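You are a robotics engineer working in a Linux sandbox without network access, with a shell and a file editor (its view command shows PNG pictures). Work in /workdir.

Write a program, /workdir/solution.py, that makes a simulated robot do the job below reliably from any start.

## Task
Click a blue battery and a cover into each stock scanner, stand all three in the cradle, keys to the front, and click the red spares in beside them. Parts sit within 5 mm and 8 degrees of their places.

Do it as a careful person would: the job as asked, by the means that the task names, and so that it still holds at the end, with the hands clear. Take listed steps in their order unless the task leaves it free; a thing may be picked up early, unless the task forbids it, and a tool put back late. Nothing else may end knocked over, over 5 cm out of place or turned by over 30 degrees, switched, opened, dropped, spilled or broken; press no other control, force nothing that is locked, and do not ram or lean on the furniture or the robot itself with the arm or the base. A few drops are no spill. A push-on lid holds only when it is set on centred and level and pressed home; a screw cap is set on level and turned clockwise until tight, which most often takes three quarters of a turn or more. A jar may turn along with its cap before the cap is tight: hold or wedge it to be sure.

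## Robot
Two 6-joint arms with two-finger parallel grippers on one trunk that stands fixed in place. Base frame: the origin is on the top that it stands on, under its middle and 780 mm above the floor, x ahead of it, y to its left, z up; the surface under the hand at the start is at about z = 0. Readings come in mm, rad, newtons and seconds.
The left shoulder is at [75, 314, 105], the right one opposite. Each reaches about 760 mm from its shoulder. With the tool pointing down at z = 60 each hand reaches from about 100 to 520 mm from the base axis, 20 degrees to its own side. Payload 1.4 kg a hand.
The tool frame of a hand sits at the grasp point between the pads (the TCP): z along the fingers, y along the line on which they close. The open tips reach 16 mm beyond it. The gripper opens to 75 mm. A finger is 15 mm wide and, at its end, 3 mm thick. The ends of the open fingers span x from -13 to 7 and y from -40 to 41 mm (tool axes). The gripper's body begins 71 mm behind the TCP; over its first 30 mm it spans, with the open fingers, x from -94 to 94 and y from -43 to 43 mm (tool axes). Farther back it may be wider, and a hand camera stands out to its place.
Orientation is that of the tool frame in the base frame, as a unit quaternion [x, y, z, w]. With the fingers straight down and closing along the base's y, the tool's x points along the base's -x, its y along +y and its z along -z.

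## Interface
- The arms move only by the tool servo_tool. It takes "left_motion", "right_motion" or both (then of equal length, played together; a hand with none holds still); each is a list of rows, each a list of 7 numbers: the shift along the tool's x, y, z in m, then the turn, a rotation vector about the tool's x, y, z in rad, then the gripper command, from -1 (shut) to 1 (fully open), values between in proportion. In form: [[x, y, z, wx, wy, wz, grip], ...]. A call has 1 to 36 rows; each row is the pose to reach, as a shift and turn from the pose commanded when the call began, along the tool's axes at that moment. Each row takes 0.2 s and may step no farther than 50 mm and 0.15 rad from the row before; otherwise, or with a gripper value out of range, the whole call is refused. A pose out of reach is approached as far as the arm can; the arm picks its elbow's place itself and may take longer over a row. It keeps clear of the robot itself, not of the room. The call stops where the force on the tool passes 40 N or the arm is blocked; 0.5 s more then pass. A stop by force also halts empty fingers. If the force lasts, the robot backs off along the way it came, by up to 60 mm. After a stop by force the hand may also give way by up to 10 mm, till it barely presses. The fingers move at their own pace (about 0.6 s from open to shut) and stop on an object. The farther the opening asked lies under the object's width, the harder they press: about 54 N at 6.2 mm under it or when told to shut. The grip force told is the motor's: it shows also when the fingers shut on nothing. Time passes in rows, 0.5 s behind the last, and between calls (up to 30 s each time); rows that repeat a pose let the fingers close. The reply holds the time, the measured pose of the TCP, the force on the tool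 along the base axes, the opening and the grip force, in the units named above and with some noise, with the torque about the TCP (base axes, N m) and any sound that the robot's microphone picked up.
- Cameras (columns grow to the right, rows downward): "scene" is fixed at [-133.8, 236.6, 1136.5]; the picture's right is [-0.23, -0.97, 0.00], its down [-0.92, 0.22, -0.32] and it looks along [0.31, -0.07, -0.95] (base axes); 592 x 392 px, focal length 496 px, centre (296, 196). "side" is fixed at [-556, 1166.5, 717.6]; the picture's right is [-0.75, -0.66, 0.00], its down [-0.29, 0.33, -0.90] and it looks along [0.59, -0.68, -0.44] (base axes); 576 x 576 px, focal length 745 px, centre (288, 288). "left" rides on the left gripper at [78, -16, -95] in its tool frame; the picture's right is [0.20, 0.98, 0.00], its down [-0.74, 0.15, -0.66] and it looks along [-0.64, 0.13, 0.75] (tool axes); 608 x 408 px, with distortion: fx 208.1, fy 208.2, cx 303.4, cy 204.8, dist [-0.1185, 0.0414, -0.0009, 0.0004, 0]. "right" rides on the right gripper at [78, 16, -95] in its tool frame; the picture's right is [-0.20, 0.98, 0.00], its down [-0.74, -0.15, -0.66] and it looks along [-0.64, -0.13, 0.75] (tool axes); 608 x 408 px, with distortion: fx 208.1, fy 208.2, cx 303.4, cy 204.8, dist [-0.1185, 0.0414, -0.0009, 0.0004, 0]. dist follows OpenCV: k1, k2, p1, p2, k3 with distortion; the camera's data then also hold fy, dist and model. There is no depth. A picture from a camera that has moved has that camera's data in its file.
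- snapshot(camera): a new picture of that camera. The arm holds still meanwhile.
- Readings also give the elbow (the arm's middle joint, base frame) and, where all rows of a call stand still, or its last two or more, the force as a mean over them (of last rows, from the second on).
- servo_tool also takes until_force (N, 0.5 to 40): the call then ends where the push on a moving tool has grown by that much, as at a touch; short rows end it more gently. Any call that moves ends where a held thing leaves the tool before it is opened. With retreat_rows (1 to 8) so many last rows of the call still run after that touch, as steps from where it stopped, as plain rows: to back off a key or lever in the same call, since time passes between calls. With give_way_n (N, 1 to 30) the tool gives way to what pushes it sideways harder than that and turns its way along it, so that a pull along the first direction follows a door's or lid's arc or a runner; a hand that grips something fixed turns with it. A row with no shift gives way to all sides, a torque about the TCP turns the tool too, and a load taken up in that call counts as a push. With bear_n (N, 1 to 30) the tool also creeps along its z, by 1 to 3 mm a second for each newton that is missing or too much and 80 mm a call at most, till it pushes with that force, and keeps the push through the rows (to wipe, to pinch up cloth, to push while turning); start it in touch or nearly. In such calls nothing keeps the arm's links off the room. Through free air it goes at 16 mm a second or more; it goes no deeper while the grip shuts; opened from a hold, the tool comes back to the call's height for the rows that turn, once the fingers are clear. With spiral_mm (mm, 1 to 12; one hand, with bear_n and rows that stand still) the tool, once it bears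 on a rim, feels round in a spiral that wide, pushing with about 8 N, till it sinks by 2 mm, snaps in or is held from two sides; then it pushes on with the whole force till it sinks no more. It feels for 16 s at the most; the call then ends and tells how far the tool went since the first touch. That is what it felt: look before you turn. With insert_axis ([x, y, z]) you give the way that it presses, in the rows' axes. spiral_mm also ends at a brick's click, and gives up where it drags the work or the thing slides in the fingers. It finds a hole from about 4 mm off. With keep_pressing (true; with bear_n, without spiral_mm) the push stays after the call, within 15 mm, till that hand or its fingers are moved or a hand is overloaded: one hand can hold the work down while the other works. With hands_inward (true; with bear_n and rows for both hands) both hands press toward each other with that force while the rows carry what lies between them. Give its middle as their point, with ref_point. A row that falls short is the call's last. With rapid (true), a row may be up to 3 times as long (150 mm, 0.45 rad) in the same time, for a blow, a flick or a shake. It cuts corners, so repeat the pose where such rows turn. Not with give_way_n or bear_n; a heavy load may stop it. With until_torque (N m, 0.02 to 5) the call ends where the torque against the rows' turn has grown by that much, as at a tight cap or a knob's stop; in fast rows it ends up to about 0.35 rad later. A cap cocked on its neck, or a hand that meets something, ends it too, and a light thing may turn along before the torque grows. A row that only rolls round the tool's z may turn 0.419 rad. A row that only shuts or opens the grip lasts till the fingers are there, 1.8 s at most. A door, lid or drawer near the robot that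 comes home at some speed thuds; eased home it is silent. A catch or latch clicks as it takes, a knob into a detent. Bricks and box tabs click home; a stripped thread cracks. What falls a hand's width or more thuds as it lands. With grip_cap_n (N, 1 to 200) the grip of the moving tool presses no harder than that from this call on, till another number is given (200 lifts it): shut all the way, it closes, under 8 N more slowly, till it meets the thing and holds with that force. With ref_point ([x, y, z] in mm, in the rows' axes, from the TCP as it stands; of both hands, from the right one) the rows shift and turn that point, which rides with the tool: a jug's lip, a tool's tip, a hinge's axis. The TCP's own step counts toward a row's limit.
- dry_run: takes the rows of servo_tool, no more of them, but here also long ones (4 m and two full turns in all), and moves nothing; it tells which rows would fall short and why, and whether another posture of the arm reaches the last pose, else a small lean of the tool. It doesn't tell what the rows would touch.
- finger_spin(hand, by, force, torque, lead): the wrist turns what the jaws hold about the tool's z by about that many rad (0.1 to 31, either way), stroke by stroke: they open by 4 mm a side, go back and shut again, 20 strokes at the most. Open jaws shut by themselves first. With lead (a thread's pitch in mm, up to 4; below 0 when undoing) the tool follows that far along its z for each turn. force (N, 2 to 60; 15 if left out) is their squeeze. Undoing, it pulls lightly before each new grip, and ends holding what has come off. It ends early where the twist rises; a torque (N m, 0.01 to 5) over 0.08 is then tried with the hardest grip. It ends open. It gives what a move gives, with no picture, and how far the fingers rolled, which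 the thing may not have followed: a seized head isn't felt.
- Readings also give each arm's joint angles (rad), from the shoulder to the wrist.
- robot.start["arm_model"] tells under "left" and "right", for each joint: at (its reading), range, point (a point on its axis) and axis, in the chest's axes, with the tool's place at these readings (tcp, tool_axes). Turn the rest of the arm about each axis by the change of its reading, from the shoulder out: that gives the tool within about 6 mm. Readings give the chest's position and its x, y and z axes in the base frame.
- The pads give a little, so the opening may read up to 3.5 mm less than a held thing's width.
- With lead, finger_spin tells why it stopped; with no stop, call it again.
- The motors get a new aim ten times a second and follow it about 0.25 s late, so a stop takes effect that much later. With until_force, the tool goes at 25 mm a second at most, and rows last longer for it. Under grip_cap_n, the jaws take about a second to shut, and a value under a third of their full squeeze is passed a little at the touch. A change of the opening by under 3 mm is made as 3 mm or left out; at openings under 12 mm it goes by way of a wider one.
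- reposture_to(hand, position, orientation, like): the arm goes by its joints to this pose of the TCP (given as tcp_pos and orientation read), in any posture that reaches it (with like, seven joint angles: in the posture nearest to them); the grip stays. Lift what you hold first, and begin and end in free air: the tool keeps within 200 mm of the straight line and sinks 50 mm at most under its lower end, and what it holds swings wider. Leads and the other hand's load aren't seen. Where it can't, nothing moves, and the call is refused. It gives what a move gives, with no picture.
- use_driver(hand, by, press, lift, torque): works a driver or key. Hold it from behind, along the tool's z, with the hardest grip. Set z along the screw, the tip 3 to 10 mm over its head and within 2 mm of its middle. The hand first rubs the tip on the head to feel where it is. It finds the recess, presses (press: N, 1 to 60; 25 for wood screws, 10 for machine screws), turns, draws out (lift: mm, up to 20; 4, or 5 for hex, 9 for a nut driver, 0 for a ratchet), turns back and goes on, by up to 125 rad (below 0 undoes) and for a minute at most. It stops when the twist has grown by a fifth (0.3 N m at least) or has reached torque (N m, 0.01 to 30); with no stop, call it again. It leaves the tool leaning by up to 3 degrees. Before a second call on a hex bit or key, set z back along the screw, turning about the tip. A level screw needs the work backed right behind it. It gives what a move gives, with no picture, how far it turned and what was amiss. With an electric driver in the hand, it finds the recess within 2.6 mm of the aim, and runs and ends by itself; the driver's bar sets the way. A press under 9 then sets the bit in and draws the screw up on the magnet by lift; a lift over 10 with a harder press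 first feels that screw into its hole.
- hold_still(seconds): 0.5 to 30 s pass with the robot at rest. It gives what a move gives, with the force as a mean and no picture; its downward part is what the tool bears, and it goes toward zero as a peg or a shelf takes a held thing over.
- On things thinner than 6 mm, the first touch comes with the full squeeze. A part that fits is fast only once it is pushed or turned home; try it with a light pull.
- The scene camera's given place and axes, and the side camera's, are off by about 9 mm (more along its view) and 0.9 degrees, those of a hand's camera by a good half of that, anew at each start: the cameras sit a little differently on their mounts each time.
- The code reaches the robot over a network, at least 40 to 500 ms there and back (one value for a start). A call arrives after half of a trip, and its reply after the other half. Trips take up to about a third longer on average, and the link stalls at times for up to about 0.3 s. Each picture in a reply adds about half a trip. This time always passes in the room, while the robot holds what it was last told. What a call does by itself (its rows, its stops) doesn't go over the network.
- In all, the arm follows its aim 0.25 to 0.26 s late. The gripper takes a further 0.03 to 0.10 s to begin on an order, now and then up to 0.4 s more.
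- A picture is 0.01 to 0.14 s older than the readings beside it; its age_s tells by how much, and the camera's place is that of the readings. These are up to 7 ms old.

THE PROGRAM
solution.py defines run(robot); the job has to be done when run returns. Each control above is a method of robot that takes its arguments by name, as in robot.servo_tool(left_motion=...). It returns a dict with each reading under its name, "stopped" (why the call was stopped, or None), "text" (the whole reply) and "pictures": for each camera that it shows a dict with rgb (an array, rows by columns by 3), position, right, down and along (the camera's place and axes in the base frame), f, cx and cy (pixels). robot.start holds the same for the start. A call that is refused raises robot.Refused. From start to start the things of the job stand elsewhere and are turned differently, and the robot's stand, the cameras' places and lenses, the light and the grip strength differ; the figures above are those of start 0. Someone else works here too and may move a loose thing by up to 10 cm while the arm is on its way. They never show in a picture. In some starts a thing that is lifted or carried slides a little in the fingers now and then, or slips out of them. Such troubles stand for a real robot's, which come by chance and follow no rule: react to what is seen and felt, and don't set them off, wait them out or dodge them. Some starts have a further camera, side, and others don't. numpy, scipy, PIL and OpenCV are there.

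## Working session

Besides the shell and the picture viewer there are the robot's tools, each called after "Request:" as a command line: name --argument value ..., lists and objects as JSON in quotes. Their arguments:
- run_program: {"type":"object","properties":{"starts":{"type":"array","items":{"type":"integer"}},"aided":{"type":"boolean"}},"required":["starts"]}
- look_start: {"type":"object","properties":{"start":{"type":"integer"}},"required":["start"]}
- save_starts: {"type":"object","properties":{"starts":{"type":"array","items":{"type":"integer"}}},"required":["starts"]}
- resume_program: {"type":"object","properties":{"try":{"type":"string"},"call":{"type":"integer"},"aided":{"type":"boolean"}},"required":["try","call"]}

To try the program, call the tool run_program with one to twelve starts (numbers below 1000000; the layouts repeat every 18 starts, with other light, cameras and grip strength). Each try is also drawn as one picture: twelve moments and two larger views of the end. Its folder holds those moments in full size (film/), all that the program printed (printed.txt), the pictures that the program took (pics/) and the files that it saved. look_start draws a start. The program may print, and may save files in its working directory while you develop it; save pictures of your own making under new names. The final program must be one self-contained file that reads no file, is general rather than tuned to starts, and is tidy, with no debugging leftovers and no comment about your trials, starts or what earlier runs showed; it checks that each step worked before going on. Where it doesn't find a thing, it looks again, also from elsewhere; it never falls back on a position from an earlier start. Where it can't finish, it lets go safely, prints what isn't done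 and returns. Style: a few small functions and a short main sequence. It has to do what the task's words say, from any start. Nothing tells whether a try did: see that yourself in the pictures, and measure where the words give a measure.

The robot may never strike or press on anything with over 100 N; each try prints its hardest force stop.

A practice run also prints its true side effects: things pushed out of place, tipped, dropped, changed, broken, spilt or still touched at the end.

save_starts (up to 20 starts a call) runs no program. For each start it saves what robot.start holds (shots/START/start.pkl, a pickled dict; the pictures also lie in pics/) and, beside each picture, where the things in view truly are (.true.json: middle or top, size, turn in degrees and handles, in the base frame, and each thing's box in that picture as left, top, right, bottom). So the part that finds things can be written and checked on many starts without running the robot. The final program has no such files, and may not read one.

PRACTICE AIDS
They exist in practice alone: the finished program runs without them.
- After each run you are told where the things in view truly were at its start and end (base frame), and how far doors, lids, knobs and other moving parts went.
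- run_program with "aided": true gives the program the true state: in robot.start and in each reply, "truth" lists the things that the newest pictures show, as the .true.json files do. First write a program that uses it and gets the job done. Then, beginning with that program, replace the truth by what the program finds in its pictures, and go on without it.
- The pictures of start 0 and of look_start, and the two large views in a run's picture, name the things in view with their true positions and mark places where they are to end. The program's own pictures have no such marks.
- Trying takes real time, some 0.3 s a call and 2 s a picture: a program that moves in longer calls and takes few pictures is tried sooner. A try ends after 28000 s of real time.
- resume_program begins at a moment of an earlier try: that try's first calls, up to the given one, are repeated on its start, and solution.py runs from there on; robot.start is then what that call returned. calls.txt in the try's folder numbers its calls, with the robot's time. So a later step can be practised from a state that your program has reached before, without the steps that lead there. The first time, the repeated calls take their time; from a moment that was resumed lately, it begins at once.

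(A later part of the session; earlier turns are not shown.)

```bash
cd /workdir/dev && wc -l src/*.py && cat src/p1.py
```

```text
  357 src/p1.py
  368 src/p2.py
  343 src/p3.py
  495 src/p4.py
  124 src/tail.py
  109 src/x1.py
   34 src/x2.py
   30 src/x3.py
 1860 total
"""Fits batteries and covers to the stock scanners, stands them in the cradle, adds the spares.

Lengths are in mm. A pose is a 4x4 matrix; a small motion is a shift and a rotation vector.
A part's own frame has x along its length, z up and the origin in the middle of its underside.
"""
import collections
import contextlib
import functools
import itertools

import cv2
import numpy as np
from scipy.ndimage import gaussian_filter1d, maximum_filter, maximum_filter1d
from scipy.sparse.csgraph import dijkstra
from scipy.spatial.distance import pdist, squareform
from scipy.spatial.transform import Rotation

X, Y, Z = np.eye(3)
DEG = np.pi / 180
inv, norm = np.linalg.inv, np.linalg.norm
RANDOM = np.random.default_rng(0)


class Trouble(Exception):
    """A step did not work out; it may be tried again."""


class NoRoom(Trouble):
    """An arm has no free way to where it should go."""


# ---------------------------------------------------------------- geometry

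def pose(shift=(0, 0, 0), turn=(0, 0, 0)):
    many = np.broadcast_shapes(np.shape(shift), np.shape(turn))[:-1]
    T = np.tile(np.eye(4), (*many, 1, 1))
    turns = Rotation.from_rotvec(np.reshape(turn, (-1, 3))).as_matrix()
    T[..., :3, :3], T[..., :3, 3] = turns.reshape(*np.shape(turn), 3), shift
    return T


def motion(T):
    return np.r_[T[:3, 3], Rotation.from_matrix(T[:3, :3]).as_rotvec()]


def moved(T, step):
    return T @ pose(step[:3], step[3:])


def apply(T, points):
    return np.asarray(points, float) @ np.swapaxes(T[..., :3, :3], -1, -2) + T[..., None, :3, 3]


def cross_matrix(v):
    return np.cross(np.eye(3), v)


def adjoint(T):
    R = T[:3, :3]
    return np.block([[R, cross_matrix(T[:3, 3]) @ R], [np.zeros((3, 3)), R]])


def unit(v):
    return v / (norm(v, axis=-1, keepdims=True) + 1e-12)


def heading(v):
    return np.arctan2(v[1], v[0]) / DEG


def flat(place, yaw=0):
    return pose(place, Z * yaw * DEG)


def hand_pose(place, yaw=0, tilt=0):
    """Fingers down, then raised by tilt toward the heading yaw; the camera is behind them."""
    return flat(place, yaw) @ pose(turn=Y * (180 - tilt) * DEG)


def gap(a, b):
    """Distance in mm and angle in degrees between two poses."""
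    step = motion(inv(a) @ b)
    return norm(step[:3]), norm(step[3:]) / DEG


def corners(low, high):
    return np.array(list(itertools.product(*zip(low, high))), float)


def box(T, low, high):
    """An obstacle: the pose of its middle and its half size."""
    return T @ pose(np.add(low, high) / 2), np.subtract(high, low) / 2


def distance(points, boxes):
    """Signed distance of each point from the nearest box."""
    poses, halves = map(np.array, zip(*boxes))
    beyond = np.abs(apply(inv(poses), points.reshape(-1, 3))) - halves[:, None]
    each = norm(np.maximum(beyond, 0), axis=-1) + np.minimum(beyond.max(-1), 0)
    return each.min(0).reshape(points.shape[:-1])


def jumbled(items, amount):
    """The items, each about so many places out of its order."""
    items = list(items)
    return [items[k] for k in np.argsort(RANDOM.normal(range(len(items)), amount))]


def above(tool, height):
    """A hand's pose raised within the plane of its fingers' faces."""
    across = tool[:3, 1]
    return pose(height * unit(Z - across[2] * across)) @ tool


# ---------------------------------------------------------------- arms

class Arm:
    """One arm, with a running estimate of how far its joints are from their readings."""

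    JOINTS = [0, 1, 3, 4, 5, 6]
    STEADY_ERROR = np.array([.6, .9, .9, 1.5, 1.8, 1.5]) * DEG
    POSTURE_ERROR = np.array([.3, .3, .3, .5, .6, .5]) * DEG
    PLAY = np.array([.2, .2, .2, .6, .9, .6]) * DEG

    def __init__(self, robot, side, reply):
        """reply is the robot's latest, and is shared by both arms."""
        self.robot, self.side, self.reply = robot, side, reply
        model, chest = robot.start["arm_model"][side], np.array(robot.start["chest position"])
        self.zero, self.limits, pivots, axes = (
            np.array(model[key], float)[self.JOINTS] for key in ("at", "range", "point", "axis"))
        self.pivots, self.axes = pivots + chest, unit(axes)
        self.base = pose((*self.pivots[0, :2], 0))
        self.twists = np.zeros((6, 4, 4))
        self.twists[:, :3, :3] = [cross_matrix(axis) for axis in self.axes]
        self.twists[:, :3, 3] = np.cross(self.pivots, self.axes)
        self.home = pose(model["tcp"] + chest,
                         Rotation.from_matrix(np.transpose(model["tool_axes"])).as_rotvec())
        camera = robot.start["pictures"][side]
        axes = np.transpose([camera[key] for key in ("right", "down", "along")])
        self.mount = inv(self.reading) @ pose(camera["position"],
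                                              Rotation.from_matrix(axes).as_rotvec())
        self.errors, self.checked_at = np.zeros((2, 6)), self.value("joint angles")
        self.opening, self.load, self.clicks, self.knocks = 75., None, 0, 0

    def value(self, name):
        return np.array(self.reply[f"{self.side}_{name}"], float)

    @property
    def reading(self):
        return pose(self.value("tcp_pos"), Rotation.from_quat(self.value("orientation")).as_rotvec())

    @property
    def nearness(self):
        """How much of the error found in the last checked posture holds in the present one."""
        return np.exp(-norm(self.value("joint angles") - self.checked_at))

    @property
    def offsets(self):
        return self.errors[0] + self.errors[1] * self.nearness

    @property
    def joints(self):
        return self.value("joint angles")[self.JOINTS] + self.offsets

    @property
    def tool(self):
        return inv(self.to_reading(self.joints)) @ self.reading

    def to_reading(self, joints):
        return self.forward(joints - self.offsets) @ inv(self.forward(joints))

    def bearing(self, place):
        return heading(np.subtract(place[:2], self.pivots[0, :2]))

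    def around(self, bearing, radius, height):
        return apply(self.base @ flat(0 * Z, bearing), [(radius, 0, height)])[0]

    def links(self, joints):
        angles = np.moveaxis(joints - self.zero, -1, 0)[..., None, None]
        turns = [np.eye(4) + np.sin(a) * K + (1 - np.cos(a)) * (K @ K)
                 for a, K in zip(angles, self.twists)]
        return list(itertools.accumulate(turns, np.matmul))

    def forward(self, joints):
        return self.links(joints)[-1] @ self.home

    def jacobian(self, joints):
        return np.transpose([adjoint(link) @ np.r_[K[:3, 3], axis]
                             for link, K, axis in zip(self.links(joints), self.twists, self.axes)])

    def solve(self, target, joints=None, reserve=.03):
        """The joint angles that come nearest to a pose, and by how many mm they miss it."""
        if joints is None:
            joints = np.array([self.bearing(target[:3, 3]) * DEG * self.axes[0, 2],
                               .3, 1.5, 1.2, 1.57, 0])
        weights = np.array([1, 1, 1, 200, 200, 200])
        low, high = (self.limits + (reserve, -reserve)).T + self.offsets
        for _ in range(30):
            T = self.forward(joints)
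            miss = weights * motion(inv(T) @ target)
            if norm(miss) < .01:
                break
            A = weights[:, None] * (adjoint(inv(T)) @ self.jacobian(joints))
            step = np.linalg.solve(A.T @ A + 100 * np.eye(6), A.T @ miss)
            A = A * np.where(step > 0, joints < high, joints > low)
            step = np.linalg.solve(A.T @ A + 100 * np.eye(6), A.T @ miss)
            joints = np.clip(joints + step / max(1, 2 * np.abs(step).max()), low, high)
            if norm(step) < 1e-4 * norm(miss):
                break
        return joints, norm(miss)

    def balls(self, opening):
        """Middles and radii of balls that fill the hand, in the tool's frame."""
        half = opening / 2
        return np.array([(x, side * y, z, radius) for side in (-1, 1) for x, y, z, radius in (
            (3, half, 12, 4), (-9, half, 12, 4), (1, half + 1, -3, 5), (-18, half + 1, -3, 5),
            (0, half + 1, -17, 8), (-25, half + 1, -17, 8), (-5, half + 7, -40, 12),
            (-38, half + 7, -45, 12), (-5, half + 15, -62, 13), (-40, half + 15, -62, 13),
            (-74, half + 12, -66, 13), (-80, 30, -86, 16), (-45, 30, -86, 16), (-10, 30, -86, 16),
            (85, 16, -100, 16), (-44, 0, -150 + 25 * side, 38))])

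    def room(self, target, boxes, opening, slack):
        """The bare arm's clearance at a pose; far below zero unless that is well within reach."""
        hand = self.balls(opening)
        if min(distance(apply(target, hand[:, :3]), boxes) - hand[:, 3]) < -9:
            return -99
        joints, miss = self.solve(target, reserve=.09)
        return self.clearance(joints, boxes, hand) if miss < slack else -99

    def clearance(self, joints, boxes, hand):
        """For each posture, the least room between the boxes and the arm with the balls of hand."""
        links, forearm = self.links(joints), np.linspace(self.pivots[2], self.pivots[3], 5)
        points = np.concatenate([apply(links[5] @ self.home, hand[:, :3]), apply(links[2], forearm),
                                 apply(links[3], self.pivots[4:5])], axis=-2)
        room = distance(points, boxes) - np.r_[hand[:, 3], 40, 30, 30, 30, 45, 50]
        from_base = norm(points[..., :-6, :2] - self.pivots[0, :2], axis=-1)[..., hand[:, 3] < 5]
        from_upper_arm = norm(apply(links[1], np.linspace(self.pivots[1], self.pivots[2], 12))
                              - apply(links[5] @ self.home, [self.mount[:3, 3] + (7, 0, -5)]), axis=-1)
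        return np.concatenate([room, from_base - 70, from_upper_arm - 70], axis=-1).min(-1)

    def route(self, goal, boxes, retries):
        """A short, low chain of postures that keeps a margin, or as much as its ends allow."""
        start, hand, margin = self.joints, self.balls(self.value("width")), 22 + 15 * self.knocks
        if self.load:
            hand = np.r_[hand, np.pad(apply(self.load.in_hand, self.load.kind.hull), ((0, 0), (0, 1)))]
        nodes, weights = [start, goal], np.array([1, 1, 1, .5, .5, .2])
        ends = [(self.forward(q)[:3, 3], self.clearance(q, boxes, hand)) for q in nodes]
        if ends[1][1] < -4:
            raise NoRoom(f"the {self.side} arm has no room where it should go")

        def roomy(postures):
            places = self.forward(postures)[..., :3, 3]
            allowed = [room - 2 + norm(places - end, axis=-1) / 8 for end, room in ends]
            least = np.minimum(margin, np.min(allowed, 0))
            return np.all(self.clearance(postures, boxes, hand) >= least)

        @functools.cache
        def free(a, b):
            count = int(norm((nodes[a] - nodes[b]) * weights) * 30) + 3
            return not (retries and b == 1) and roomy(np.linspace(nodes[a], nodes[b], count))

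        def shortest():
            lengths = squareform(pdist(nodes * weights) + .1)
            while (before := dijkstra(lengths, indices=1, return_predecessors=True)[1])[0] >= 0:
                chain = [0]
                while chain[-1] != 1:
                    chain.append(before[chain[-1]])
                blocked = [leg for leg in zip(chain, chain[1:]) if not free(*sorted(leg))]
                if not blocked:
                    return [nodes[k] for k in chain]
                lengths[blocked[0]] = lengths[blocked[0][::-1]] = 0

        if free(0, 1):
            return nodes
        for up, spread in ((20, 0), (45, 0), (90, 0), (140, 10), (90, 20), (140, 40), (90, 40),
                           (90, 60), (140, 90), (90, 120)):
            for share, back in itertools.product(np.linspace(0, 1, 7), (0, 40, 90, 160)):
                between = start + share * (goal - start)
                T = self.forward(between) @ flat(0 * Z, RANDOM.normal(0, spread / 2))
                T[:3, 3] += (up * Z - back * unit((T[:3, 3] - self.pivots[0]) * (1, 1, 0))
                             + RANDOM.normal(0, spread, 3) * (1, 1, .4))
                via, _ = self.solve(T, between, .12 + .09 * retries)
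                if roomy(via):
                    nodes.append(via)
            if chain := shortest():
                return chain
        raise NoRoom(f"the {self.side} arm has no free way")

    def send(self, steps, **options):
        """Play steps (poses seen from the tool as it stands) and return why they were stopped."""
        grip = self.opening / 37.5 - 1
        rows = [[*map(float, motion(step) * (1e-3, 1e-3, 1e-3, 1, 1, 1)), grip] for step in steps]
        reply = self.robot.servo_tool(**{f"{self.side}_motion": rows}, **options)
        self.reply.update(reply)
        self.clicks += "snap" in str(reply.get("heard"))
        return reply["stopped"]

    def paced(self, chain):
        """The postures, one for each row, that lead along a chain and ease in and out."""
        path = np.vstack([np.linspace(a, b, 60) for a, b in zip(chain, chain[1:])])
        poses = self.forward(path)
        rows = np.cumsum([0] + [max(np.divide(gap(a, b), (28, 5.5)))
                                for a, b in zip(poses, poses[1:])])
        eased = (1 - np.cos(np.linspace(0, np.pi, int(rows[-1] * np.pi / 2) + 3)[1:])) / 2
        return np.transpose([np.interp(eased * rows[-1], rows, angle) for angle in path.T])

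    def follow(self, path):
        """Go through postures; false if the arm falls short. After a knock it backs off."""
        origin = self.reading
        for first in range(0, len(path), 35):
            readings = self.forward(path[first:first + 35] - self.offsets)
            if stopped := self.send([inv(origin) @ T for T in (*readings, readings[-1])]):
                self.knocks += 1
                self.line(self.forward(path[max(0, norm(path - self.joints, axis=1).argmin() - 4)]))
                raise Trouble(f"the {self.side} arm was stopped: {stopped}")
            origin = readings[-1]
            if max(np.divide(gap(self.reading, origin), (35, 15))) > 1:
                say('SHORT', self.side, gap(self.reading, origin))  # dev
                return False
        return True

    def travel(self, target, boxes):
        """Go to a pose through free air, or as near to it as the arm can."""
        goal = self.solve(target)[0]
        if not any(self.follow(self.paced(self.route(goal, boxes, k))) for k in range(3)):
            raise NoRoom(f"the {self.side} arm does not get where it should go")

    def line(self, target, stride=15, **options):
        """Go straight to a pose; returns why the move was stopped, if it was."""
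        goal = self.to_reading(self.solve(target, self.joints)[0]) @ target
        step = motion(inv(self.reading) @ goal)
        count = min(35, int(max(norm(step[:3]) / stride, norm(step[3:]) / .08)) + 1)
        return self.send([moved(np.eye(4), step * min(1, k / count))
                          for k in range(1, count + 2)], **options)

    def settle(self, target, within=1.):
        """Go straight to a pose and take out what friction and sag leave over."""
        for _ in range(5):
            stopped = self.line(target)
            if stopped:
                raise Trouble(f"the {self.side} arm was stopped: {stopped}")
            off, turned = gap(self.tool, target)
            if off < within and turned < .8 * within:
                break

    def shift(self, by, **options):
        return self.line(pose(by) @ self.tool, **options)

    def bear(self, force, rows, **options):
        """Press straight down."""
        down = [float(share) for share in -self.tool[2, :3]]
        return self.send([np.eye(4)] * rows, bear_n=force, insert_axis=down, **options)

    def grip(self, opening):
        self.opening = float(opening)
        self.send([np.eye(4)])
        return float(self.value("width"))
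```

```bash
cd /workdir/dev && cat src/p2.py
```

```text
# ---------------------------------------------------------------- what the parts look like

LIGHT, YELLOW, BLUE, RED, WHITE = np.array(
    [(2, 2, 2), (3, 3, -6), (-3, -3, 6), (6, -3, -3), (0, 6, 0)]) / 6
WALL = 4.2
EDGE = np.dtype([("point", float, 3), ("along", float, 3), ("face", float, 3), ("side", float, 3),
                 ("colour", float, 3), ("outline", bool), ("radius", float), ("room", float)])


def edge(a, b, count, face, side, colour, outline=False, radius=0, room=99):
    """Points from a to b where the colour falls off toward side; room is the way to its like."""
    a, b = np.array(a, float), np.array(b, float)
    return [(a + (b - a) * (k + .5) / count, unit(b - a), face, side, colour, outline, radius, room)
            for k in range(count)]


def patch(middle, size, counts, colour, room, face=Z):
    """The borders of a rectangle on a level face."""
    found = []
    for (along, across), count, sign in (
            (*pair, sign) for pair in zip(((X, Y), (Y, X)), counts) for sign in (-1, 1)):
        centre = middle + sign * across * (across[:2] @ size) / 2
        half = along * max((along[:2] @ size) / 2 - 1.5, .4)
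        found += edge(centre - half, centre + half, count, face, sign * across, colour, room=room)
    return found


def block(middle, size, counts, colour, radius=0, room=99):
    """The edges of a block, each of which counts where it lies on the block's outline."""
    half, found = np.array(size) / 2 - radius, []
    for (along, a, b), count in zip(((X, Y, Z), (Y, Z, X), (Z, X, Y)), counts):
        for face, side in itertools.product((a, -a), (b, -b)):
            centre, reach = middle + (face + side) * half, along * (along @ half - 2)
            found += edge(centre - reach, centre + reach, count, face, side, colour,
                          True, radius, room)
    return found


def well(floor):
    """The low black wall round a battery's seat."""
    found = []
    for sign in (-1, 1):
        for place, size, counts in ((19 * Y, (57.3, 2.8, WALL), (14, 0, 0)),
                                    (30.05 * X, (2.8, 35.2, WALL), (0, 9, 0))):
            found += block(floor + sign * place + WALL / 2 * Z, size, counts, -LIGHT, room=3)
    return found


def battery_edges(seat, height, colour, label=WHITE):
    return (patch(seat + height * Z, (44.35, 26.3), (12, 8), label, 3)
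            + block(seat + height / 2 * Z, (55, 33.3, height), (12, 8, 2), colour))


def filled_well(floor, height, *colours):
    return (battery_edges(floor + WALL * Z, height - WALL, *colours)
            + block(floor + WALL / 2 * Z, (62.9, 40.8, WALL), (12, 8, 0), -LIGHT, room=3))


def cover_edges(seat, way):
    """A cover's stripes lie a little off its middle, toward one end or the other."""
    top = seat + (way / 2, 0, 18)
    stripes = [patch(top + 4.02 * k * X, (1.9, 28.2), (0, 3), LIGHT, 1.6) for k in range(-3, 4)]
    ends = [patch(top + 4.02 * k * X, (1.9, 28.2), (1, 0), LIGHT, 4) for k in range(-3, 4)]
    return (sum(stripes + ends, patch(top, (26, 28.2), (0, 7), LIGHT, 2.5))
            + block(seat + 9 * Z, (68.9, 47.4, 18), (14, 10, 2), -LIGHT))


def cradle_edges(*spares):
    """spares are the numbers of the bays that are filled."""
    found = []
    for rim in POCKETS:
        found += patch(rim, (33.9, 68), (7, 12), LIGHT, 3) + patch(rim, (27.2, 61.3), (7, 12), -LIGHT, 3)
    for k, bay in enumerate(BAYS):
        contacts = [patch(bay + y * Y, (8, 3), (2, 1), YELLOW, 2) for y in (-5, 0, 5)]
        found += filled_well(bay, 19, RED) if k in spares else sum(contacts, well(bay))
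    return found


def transformed(edges, T):
    edges = edges.copy()
    edges["point"] = apply(T, edges["point"])
    for key in ("along", "face", "side"):
        edges[key] = (edges[key] @ T[:3, :3].T).round(9)
    return edges


class Kind:
    """A sort of part: its body, the hump on that (foot and size) and its sets of edges."""

    def __init__(self, name, size, *looks, hump=None):
        self.name, self.size, self.is_scanner = name, np.array(size, float), "scanner" in name
        self.looks = [np.array(edges, EDGE) for edges in looks]
        blocks = [(0 * Z, self.size), (0 * Z, self.size * (1 / 3, 1, 1))] + [hump] * bool(hump)
        spans = [foot + np.multiply(size, ((-.5, -.5, 0), (.5, .5, 1))) for foot, size in blocks]
        self.hull = np.vstack([corners(*span) for span in spans])
        self.solids = [box(np.eye(4), *span) for span in spans[::2]]

    def boxes(self, T):
        return [(T @ middle, half) for middle, half in self.solids]

    def middle(self, T):
        return apply(T, [self.size * Z / 2])[0]

    def settled(self, T):
        """The pose that it sinks to on the bare bench."""
        rest = rest_of(T)
        turn = T[:2, :3] @ rest[:2, :3].T
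        level = flat(0 * Z, heading((np.trace(turn), turn[1, 0] - turn[0, 1]))) @ rest
        ground = apply(level, self.hull)[:, 2].min()
        return pose((*(self.middle(T) - self.middle(level))[:2], 6 - ground)) @ level

    def leaning(self, axis, lean):
        """Its pose when raised from lying flat: on an edge, or turned over in its place."""
        pivot = np.cross(axis, Z) * self.size / 2 if lean < 90 else self.size * Z / 2
        T = pose(pivot, axis * lean * DEG) @ pose(-pivot)
        return pose(-apply(T, self.hull)[:, 2].min() * Z) @ T

    def alike(self, T):
        """The poses in which it looks and fits as it does at T."""
        return [T] if self.is_scanner or self is CRADLE else [T, T @ flat(0 * Z, 180)]

    def flat_guesses(self, middle, radius, count=20000):
        """Many poses in which it may lie flat round middle."""
        count, turn = (3000, .35) if self is CRADLE else (count, np.pi)
        places = (middle + RANDOM.uniform(-radius, radius, (count, 3))) * (1, 1, 0) + 6 * Z
        return pose(places, Z * RANDOM.uniform(-turn, turn, (count, 1)))

    def fallen_guesses(self, middle, radius, likely, count=30000):
        """Many poses in which it may lie round middle after a fall, and some near a likely one."""
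        leans = RANDOM.normal(size=(count, 3)) * (1, 1, 0) * RANDOM.uniform(0, 25 * DEG, (count, 1))
        turns = pose(turn=leans) @ RANDOM.choice(RESTS, count, p=(.4, .2, .15, .15, .05, .05))
        points = apply(turns, self.hull)
        turns[:, :3, 3] = (Z * RANDOM.exponential(8, (count, 1)) - 2 * Z
                           - points.min(1) - np.ptp(points, axis=1) * (.5, .5, 0))
        steps = RANDOM.normal(size=(2, count // 10, 3)) * RANDOM.uniform(.1, 1, (count // 10, 1))
        return np.vstack([self.flat_guesses(middle, radius, count) @ turns,
                          pose(steps[0] * (40, 40, 15)) @ likely @ pose(turn=steps[1] * 12 * DEG)])


SEAT = np.array([-11.7, 0, 20.5])
BAYS = [np.array([0, y, 12.2]) for y in (-151, -89)]
POCKETS = [np.array([.5, y, 44]) for y in (134.8, 59.6, -15.5)]
BODY = (block(10.25 * Z, (149.55, 53.5, 20.5), (30, 12, 2), YELLOW, 4)
        + patch(-15.75 * X, (104.7, 44.8), (16, 10), -YELLOW, 4, -Z)
        + patch(-15.3 * X, (11, 27.4), (3, 8), RED, 4, -Z))

BATTERY = Kind("blue battery", (56, 34, 14), battery_edges(0 * Z, 14, BLUE))
SPARE = Kind("red spare", (56, 34, 19), battery_edges(0 * Z, 19, RED))
COVER = Kind("cover", (70, 48, 18), *(cover_edges(0 * Z, way) for way in (1, -1)))
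EMPTY = Kind("empty scanner", (150, 54, 20.5), BODY + well(SEAT), hump=(SEAT, (63, 41, WALL)))
LOADED = Kind("scanner with battery", EMPTY.size,
              BODY + filled_well(SEAT, 14, (0, 0, 1), (1, 0, -.4)), hump=(SEAT, (63, 41, 14)))
CLOSED = Kind("scanner with cover", EMPTY.size, *(BODY + cover_edges(SEAT, way) for way in (1, -1)),
              hump=(SEAT, COVER.size))
CRADLE = Kind("cradle", (100, 364, 16), cradle_edges(), cradle_edges(0), cradle_edges(1),
              hump=(POCKETS[1] * (1, 1, 0), (36, 220, 44)))

RESTS = [pose(turn=turn * 90 * DEG) for turn in (0 * X, 2 * X, X, -X, Y, -Y)]


def rest_of(T):
    """The turn that lays a part on the side which is the lowest at T."""
    return max(RESTS, key=lambda rest: rest[2] @ (*T[2, :3], 0))


def finger_edges(width):
    found, facing = [], np.array([.6, 0, -.8])
    for s in (-1, 1):
        for a, b, count, side in (((-17.5, 0, 5), (-44.9, 0, -35), 14, (-.3, -s, .3)),
                                  ((5, 3, 8), (5.9, 5.6, -10), 6, s * Y),
                                  ((5.9, 8.2, -18), (5.9, 18.1, -42), 10, s * Y),
                                  ((5, .5, 14), (5, 1.5, 14), 2, X + Z)):
            ends = (np.array([a, b]) + Y * width / 2) * (1, s, 1)
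            found += edge(*ends, count, facing, side, -LIGHT)
    return np.array(found, EDGE)


def gripper_solids(width):
    """Corner points of convex pieces that make up the fingers and the gripper's body."""
    sections = [(16, -13, 7, 3), (-15, -32, 7, 8), (-38, -48, 7, 18), (-60, -88, 7, 30)]
    rings = [corners((back, 0, z), (front, thick, z)) + Y * width / 2
             for z, back, front, thick in sections]
    fingers = [np.vstack(pair) * (1, s, 1) for s in (-1, 1) for pair in zip(rings, rings[1:])]
    return fingers + [corners((-95, -70, -100), (7, 70, -58))]


# ---------------------------------------------------------------- pictures

Sight = collections.namedtuple("Sight", "share pose covariance support")


def best_of(sights):
    return max(sights, key=lambda sight: sight.share)


class View:
    """A picture of a hand camera. Poses here are in the camera's frame."""

    def __init__(self, picture):
        self.lens = {key: picture[key] for key in ("f", "fy", "cx", "cy", "dist")}
        self.image = cv2.GaussianBlur(np.float32(picture["rgb"]), (5, 5), .6)
        self.hidden = np.zeros(self.image.shape[:2], np.float32)

    def project(self, points):
        x, y = np.moveaxis(points[..., :2] / np.maximum(points[..., 2:], 1), -1, 0)
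        k1, k2, p1, p2, k3 = self.lens["dist"]
        r = np.minimum(x * x + y * y, 25)
        bulge = 1 + r * (k1 + r * (k2 + r * k3))
        u = x * bulge + 2 * p1 * x * y + p2 * (r + 2 * x * x)
        v = y * bulge + 2 * p2 * x * y + p1 * (r + 2 * y * y)
        return np.stack([self.lens["f"] * u + self.lens["cx"],
                         self.lens["fy"] * v + self.lens["cy"]], -1)

    def hide(self, points):
        """Leave out the pixels that a convex solid covers."""
        outline = cv2.convexHull(np.int32(np.clip(self.project(points), -2000, 2000)))
        cv2.fillConvexPoly(self.hidden, outline, 1)
        cv2.polylines(self.hidden, [outline], True, 1, 5)

    def sample(self, pixels):
        """Colours at a grid of pixels, and whether each can be seen."""
        pixels = np.float32(np.clip(pixels, -9, 2000))
        hidden = cv2.remap(self.hidden, pixels, None, cv2.INTER_LINEAR, borderValue=1)
        return cv2.remap(self.image, pixels, None, cv2.INTER_CUBIC), hidden < .1

    def lay_out(self, edges, T):
        """The edges that face the camera: their pixels, normals, scales and pose derivatives."""
        if inv(T)[2, 3] < SEAT[2] / 2:  # from its key side, a scanner hides what is on its back
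            edges = edges[edges["point"][:, 2] < SEAT[2] - 1]
        points, along, face, side = (transformed(edges, T)[key] for key in EDGE.names[:4])
        front, flank = (face * points).sum(1) < 0, (side * points).sum(1) < 0
        out = unit(np.cross(along, points))
        out *= np.sign((out * (side + face * edges["outline"][:, None])).sum(1))[:, None]
        points += out * edges["radius"][:, None]
        pixels = self.project(points)
        slopes = np.stack([self.project(points + .01 * e) - pixels for e in (X, Y, Z)], -1) * 100
        normal = unit(np.einsum("nij,nj->ni", slopes, along))[:, ::-1] * (1, -1)
        slope = np.einsum("ni,nij->nj", normal, slopes)
        sign = np.sign((slope * out).sum(1))[:, None]
        normal, slope = normal * sign, slope * sign
        scale = np.where(edges["outline"], (slope * out).sum(1), np.abs((slope * side).sum(1)))
        seen = (np.where(edges["outline"], front != flank, front) & (points[:, 2] > 20)
                & (edges["room"] * scale > 1.4) & self.sample(pixels[None])[1][0])
        change = np.c_[slope, np.cross(points, slope)] @ adjoint(T)
        return edges[seen], pixels[seen], normal[seen], scale[seen], change[seen]

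    def contrast(self, edges, pixels, normal, offsets):
        """How sharply each edge's colour falls at the offsets along its normal, and how bright."""
        def across(shift):
            line = pixels[:, None] + normal[:, None] * (offsets + shift)[:, None]
            samples = [self.sample(line + k * normal[:, None, ::-1] * (1, -1)) for k in (-1, 0, 1)]
            return np.mean([colour for colour, _ in samples], 0), samples[1][1]
        (inner, seen_inner), (outer, seen_outer) = across(-.5), across(.5)
        fall = np.einsum("nsc,nc->ns", inner - outer, edges["colour"]) * (seen_inner & seen_outer)
        return fall, (inner + outer).mean(2) / 2 + 15

    def snap(self, edges, T, spread, reach):
        """The best of many poses drawn round T, judged by the edges within reach pixels."""
        edges, pixels, normal, _, change = self.lay_out(edges, T)
        if len(edges) < 12:
            return T
        fall, light = self.contrast(edges, pixels, normal, np.arange(-reach, reach + .1, .5))
        strength, best = np.tanh(np.maximum(fall / light - .015, 0) / .06), np.zeros(6)
        for blur, share in ((reach / 3, 1), (reach / 6, .4), (reach / 12, .15)):
            blurred = gaussian_filter1d(maximum_filter1d(strength, int(blur) | 1), blur / 2 + .5)
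            steps = np.vstack([best, best + RANDOM.normal(size=(2500, 6)) * spread * share])
            cells = np.clip(np.rint(2 * (steps @ change.T + reach)), 0, 4 * reach).astype(int)
            best = steps[(blurred[np.arange(len(edges)), cells].mean(1)
                          - .01 * ((steps / spread) ** 2).sum(1)).argmax()]
        return moved(T, best)

    def refine(self, edges, T, prior, spread):
        """Fit a pose to the nearest edges, and tell which share of them match."""
        covariance = np.diag(spread ** 2)
        for reach in (3, 3, 2, 2, 1.5, 1.5):
            seen, pixels, normal, scale, change = self.lay_out(edges, T)
            if len(seen) < 20:
                return Sight(0, T, covariance, 0)
            offsets = np.arange(-reach - .25, reach + .3, .25)
            fall, light = self.contrast(seen, pixels, normal, offsets)
            near = np.abs(offsets) <= np.minimum(reach, seen["room"] * scale)[:, None]
            rows, peak = np.arange(len(seen)), np.where(near, fall, -999).argmax(1)
            a, b, c = (fall[rows, peak + k] for k in (-1, 0, 1))
            sharp = (b > .022 * light[rows, peak]) & (b >= a) & (b >= c)
            miss = offsets[peak] + (a - c) / np.minimum(a - 2 * b + c, -1e-6) / 8
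            pull, step = motion(inv(T) @ prior) / spread ** 2, np.zeros(6)
            for _ in range(3):
                weight = sharp / (1 + ((miss - change @ step) * 4 / reach) ** 2) / .5 ** 2
                covariance = inv(change.T @ (weight[:, None] * change) + np.diag(spread ** -2))
                step = covariance @ (change.T @ (weight * miss) + pull)
            T = moved(T, step)
        match, crosswise = sharp & (np.abs(miss - change @ step) < .8), np.abs(seen["along"][:, 1]) > .9
        share = min(match[which].sum() / max(which.sum(), least)
                    for which, least in ((crosswise, 4), (~crosswise, 20)))
        return Sight(share, T, covariance, match.sum() - (~match).sum())

    def fit(self, edges, T, spread):
        """Find a part's pose near T; spread tells how far off T may be, in mm and degrees."""
        spread = np.multiply(spread, (1, 1, 1, DEG, DEG, DEG))
        fits = [self.refine(edges, T, T, spread)]
        for reach in (14, 30):
            if fits[-1].share < .85:
                near = self.snap(edges, self.snap(edges, T, spread, reach), spread / 3, 8)
                fits.append(self.refine(edges, near, T, spread))
        return best_of(fits)

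    def find(self, kind, T, spread):
        return best_of(self.fit(edges, T, spread) for edges in kind.looks)

    def edge_maps(self, colours):
        """For each colour and each of 16 ways in the picture, how sharply it falls off that way."""
        image, maps = cv2.GaussianBlur(self.image, (5, 5), .8), []
        ways = np.float32([flat(0 * Z, k * 22.5)[:2, 0] for k in range(16)])
        for colour in np.float32(colours):
            level, light = image @ colour, image.mean(2) + 15
            fall = -np.stack(np.gradient(level)[::-1], -1)
            strength = np.tanh(np.maximum(norm(fall, axis=-1) / light - .01, 0) / .05)
            if abs(colour.sum()) < .01 and colour @ YELLOW > -1:
                strength *= cv2.dilate(np.uint8(level > .15 * light), np.ones((5, 5)))
            maps += [strength * np.maximum(unit(fall) @ way, 0) ** 4 * (self.hidden == 0)
                     for way in ways]
        return maps

    def agreement(self, edges, layers, poses, maps):
        """For each of many poses, by how much the edges found outweigh the edges missing."""
        eye = inv(poses)[:, None, :3, 3]
        rays = edges["point"] - eye
        front, flank = (np.einsum("nmi,mi->nm", rays, edges[key]) < 0 for key in ("face", "side"))
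        seen = np.where(edges["outline"], front != flank, front)
        seen &= (eye[..., 2] > SEAT[2] / 2) | (edges["point"][:, 2] < SEAT[2] - 1)
        n, m = np.nonzero(seen)
        out, turns = unit(np.cross(edges["along"][m], rays[n, m])), poses[n, :3, :3]
        outward = edges["side"] + edges["face"] * edges["outline"][:, None]
        out *= np.sign((out * outward[m]).sum(1))[:, None]
        points = np.einsum("nij,nj->ni", turns, rays[n, m] + out * edges["radius"][m, None])
        way = np.rint(heading(np.einsum("nij,nj->in", turns, out)) / 22.5).astype(int) % 16
        u, v = np.clip(np.rint(self.project(points)), 0, np.array(maps.shape[:0:-1]) - 1).astype(int).T
        return np.bincount(n, maps[16 * layers[m] + way, v, u], len(poses))

    def candidates(self, kind, poses, spread, count):
        """Breed the likeliest poses of a kind from many guesses, by steps of about spread."""
        edges = kind.looks[0][kind.looks[0]["room"] > 2]
        edges = edges[::max(2, len(edges) // 120)]
        colours, layers = np.unique(edges["colour"], axis=0, return_inverse=True)
        sharp, blind = self.edge_maps(colours), np.pad(self.hidden[1:-1, 1:-1], 1, constant_values=1)
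        for reach in (9, 7, 5, 5, 3, 3, 1):
            maps = np.array([np.where(blind, -.1, cv2.blur(cv2.dilate(one, np.ones((reach, reach))),
                                                           (reach, reach)) - .35) for one in sharp])
            scores = np.concatenate([self.agreement(edges, layers, poses[k:k + 2000], maps)
                                     for k in range(0, len(poses), 2000)])
            best = distinct(kind, poses[np.argsort(-scores)[:5000]], 15 * reach)
            steps = RANDOM.normal(size=(len(best), 400 // reach, 6)) * spread * reach / 9
            steps[:, 0] = 0
            poses = (best[:, None] @ pose(steps[..., :3], steps[..., 3:] * DEG)).reshape(-1, 4, 4)
        return best[:count]


def distinct(kind, poses, count):
    """The first so many poses, without those that are much like an earlier one."""
    marks = np.array([apply(T, kind.hull[[0, 3, 5]]).reshape(-1, 9) for T in kind.alike(poses)])
    kept, left = [], np.arange(len(poses))
    while len(left) and len(kept) < count:
        kept.append(left[0])
        apart = norm(marks[:, left] - marks[0, left[0]], axis=-1).min(0)
        left = left[apart > 1.2 * min(kind.size[1], 54)]
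    return poses[kept]
```

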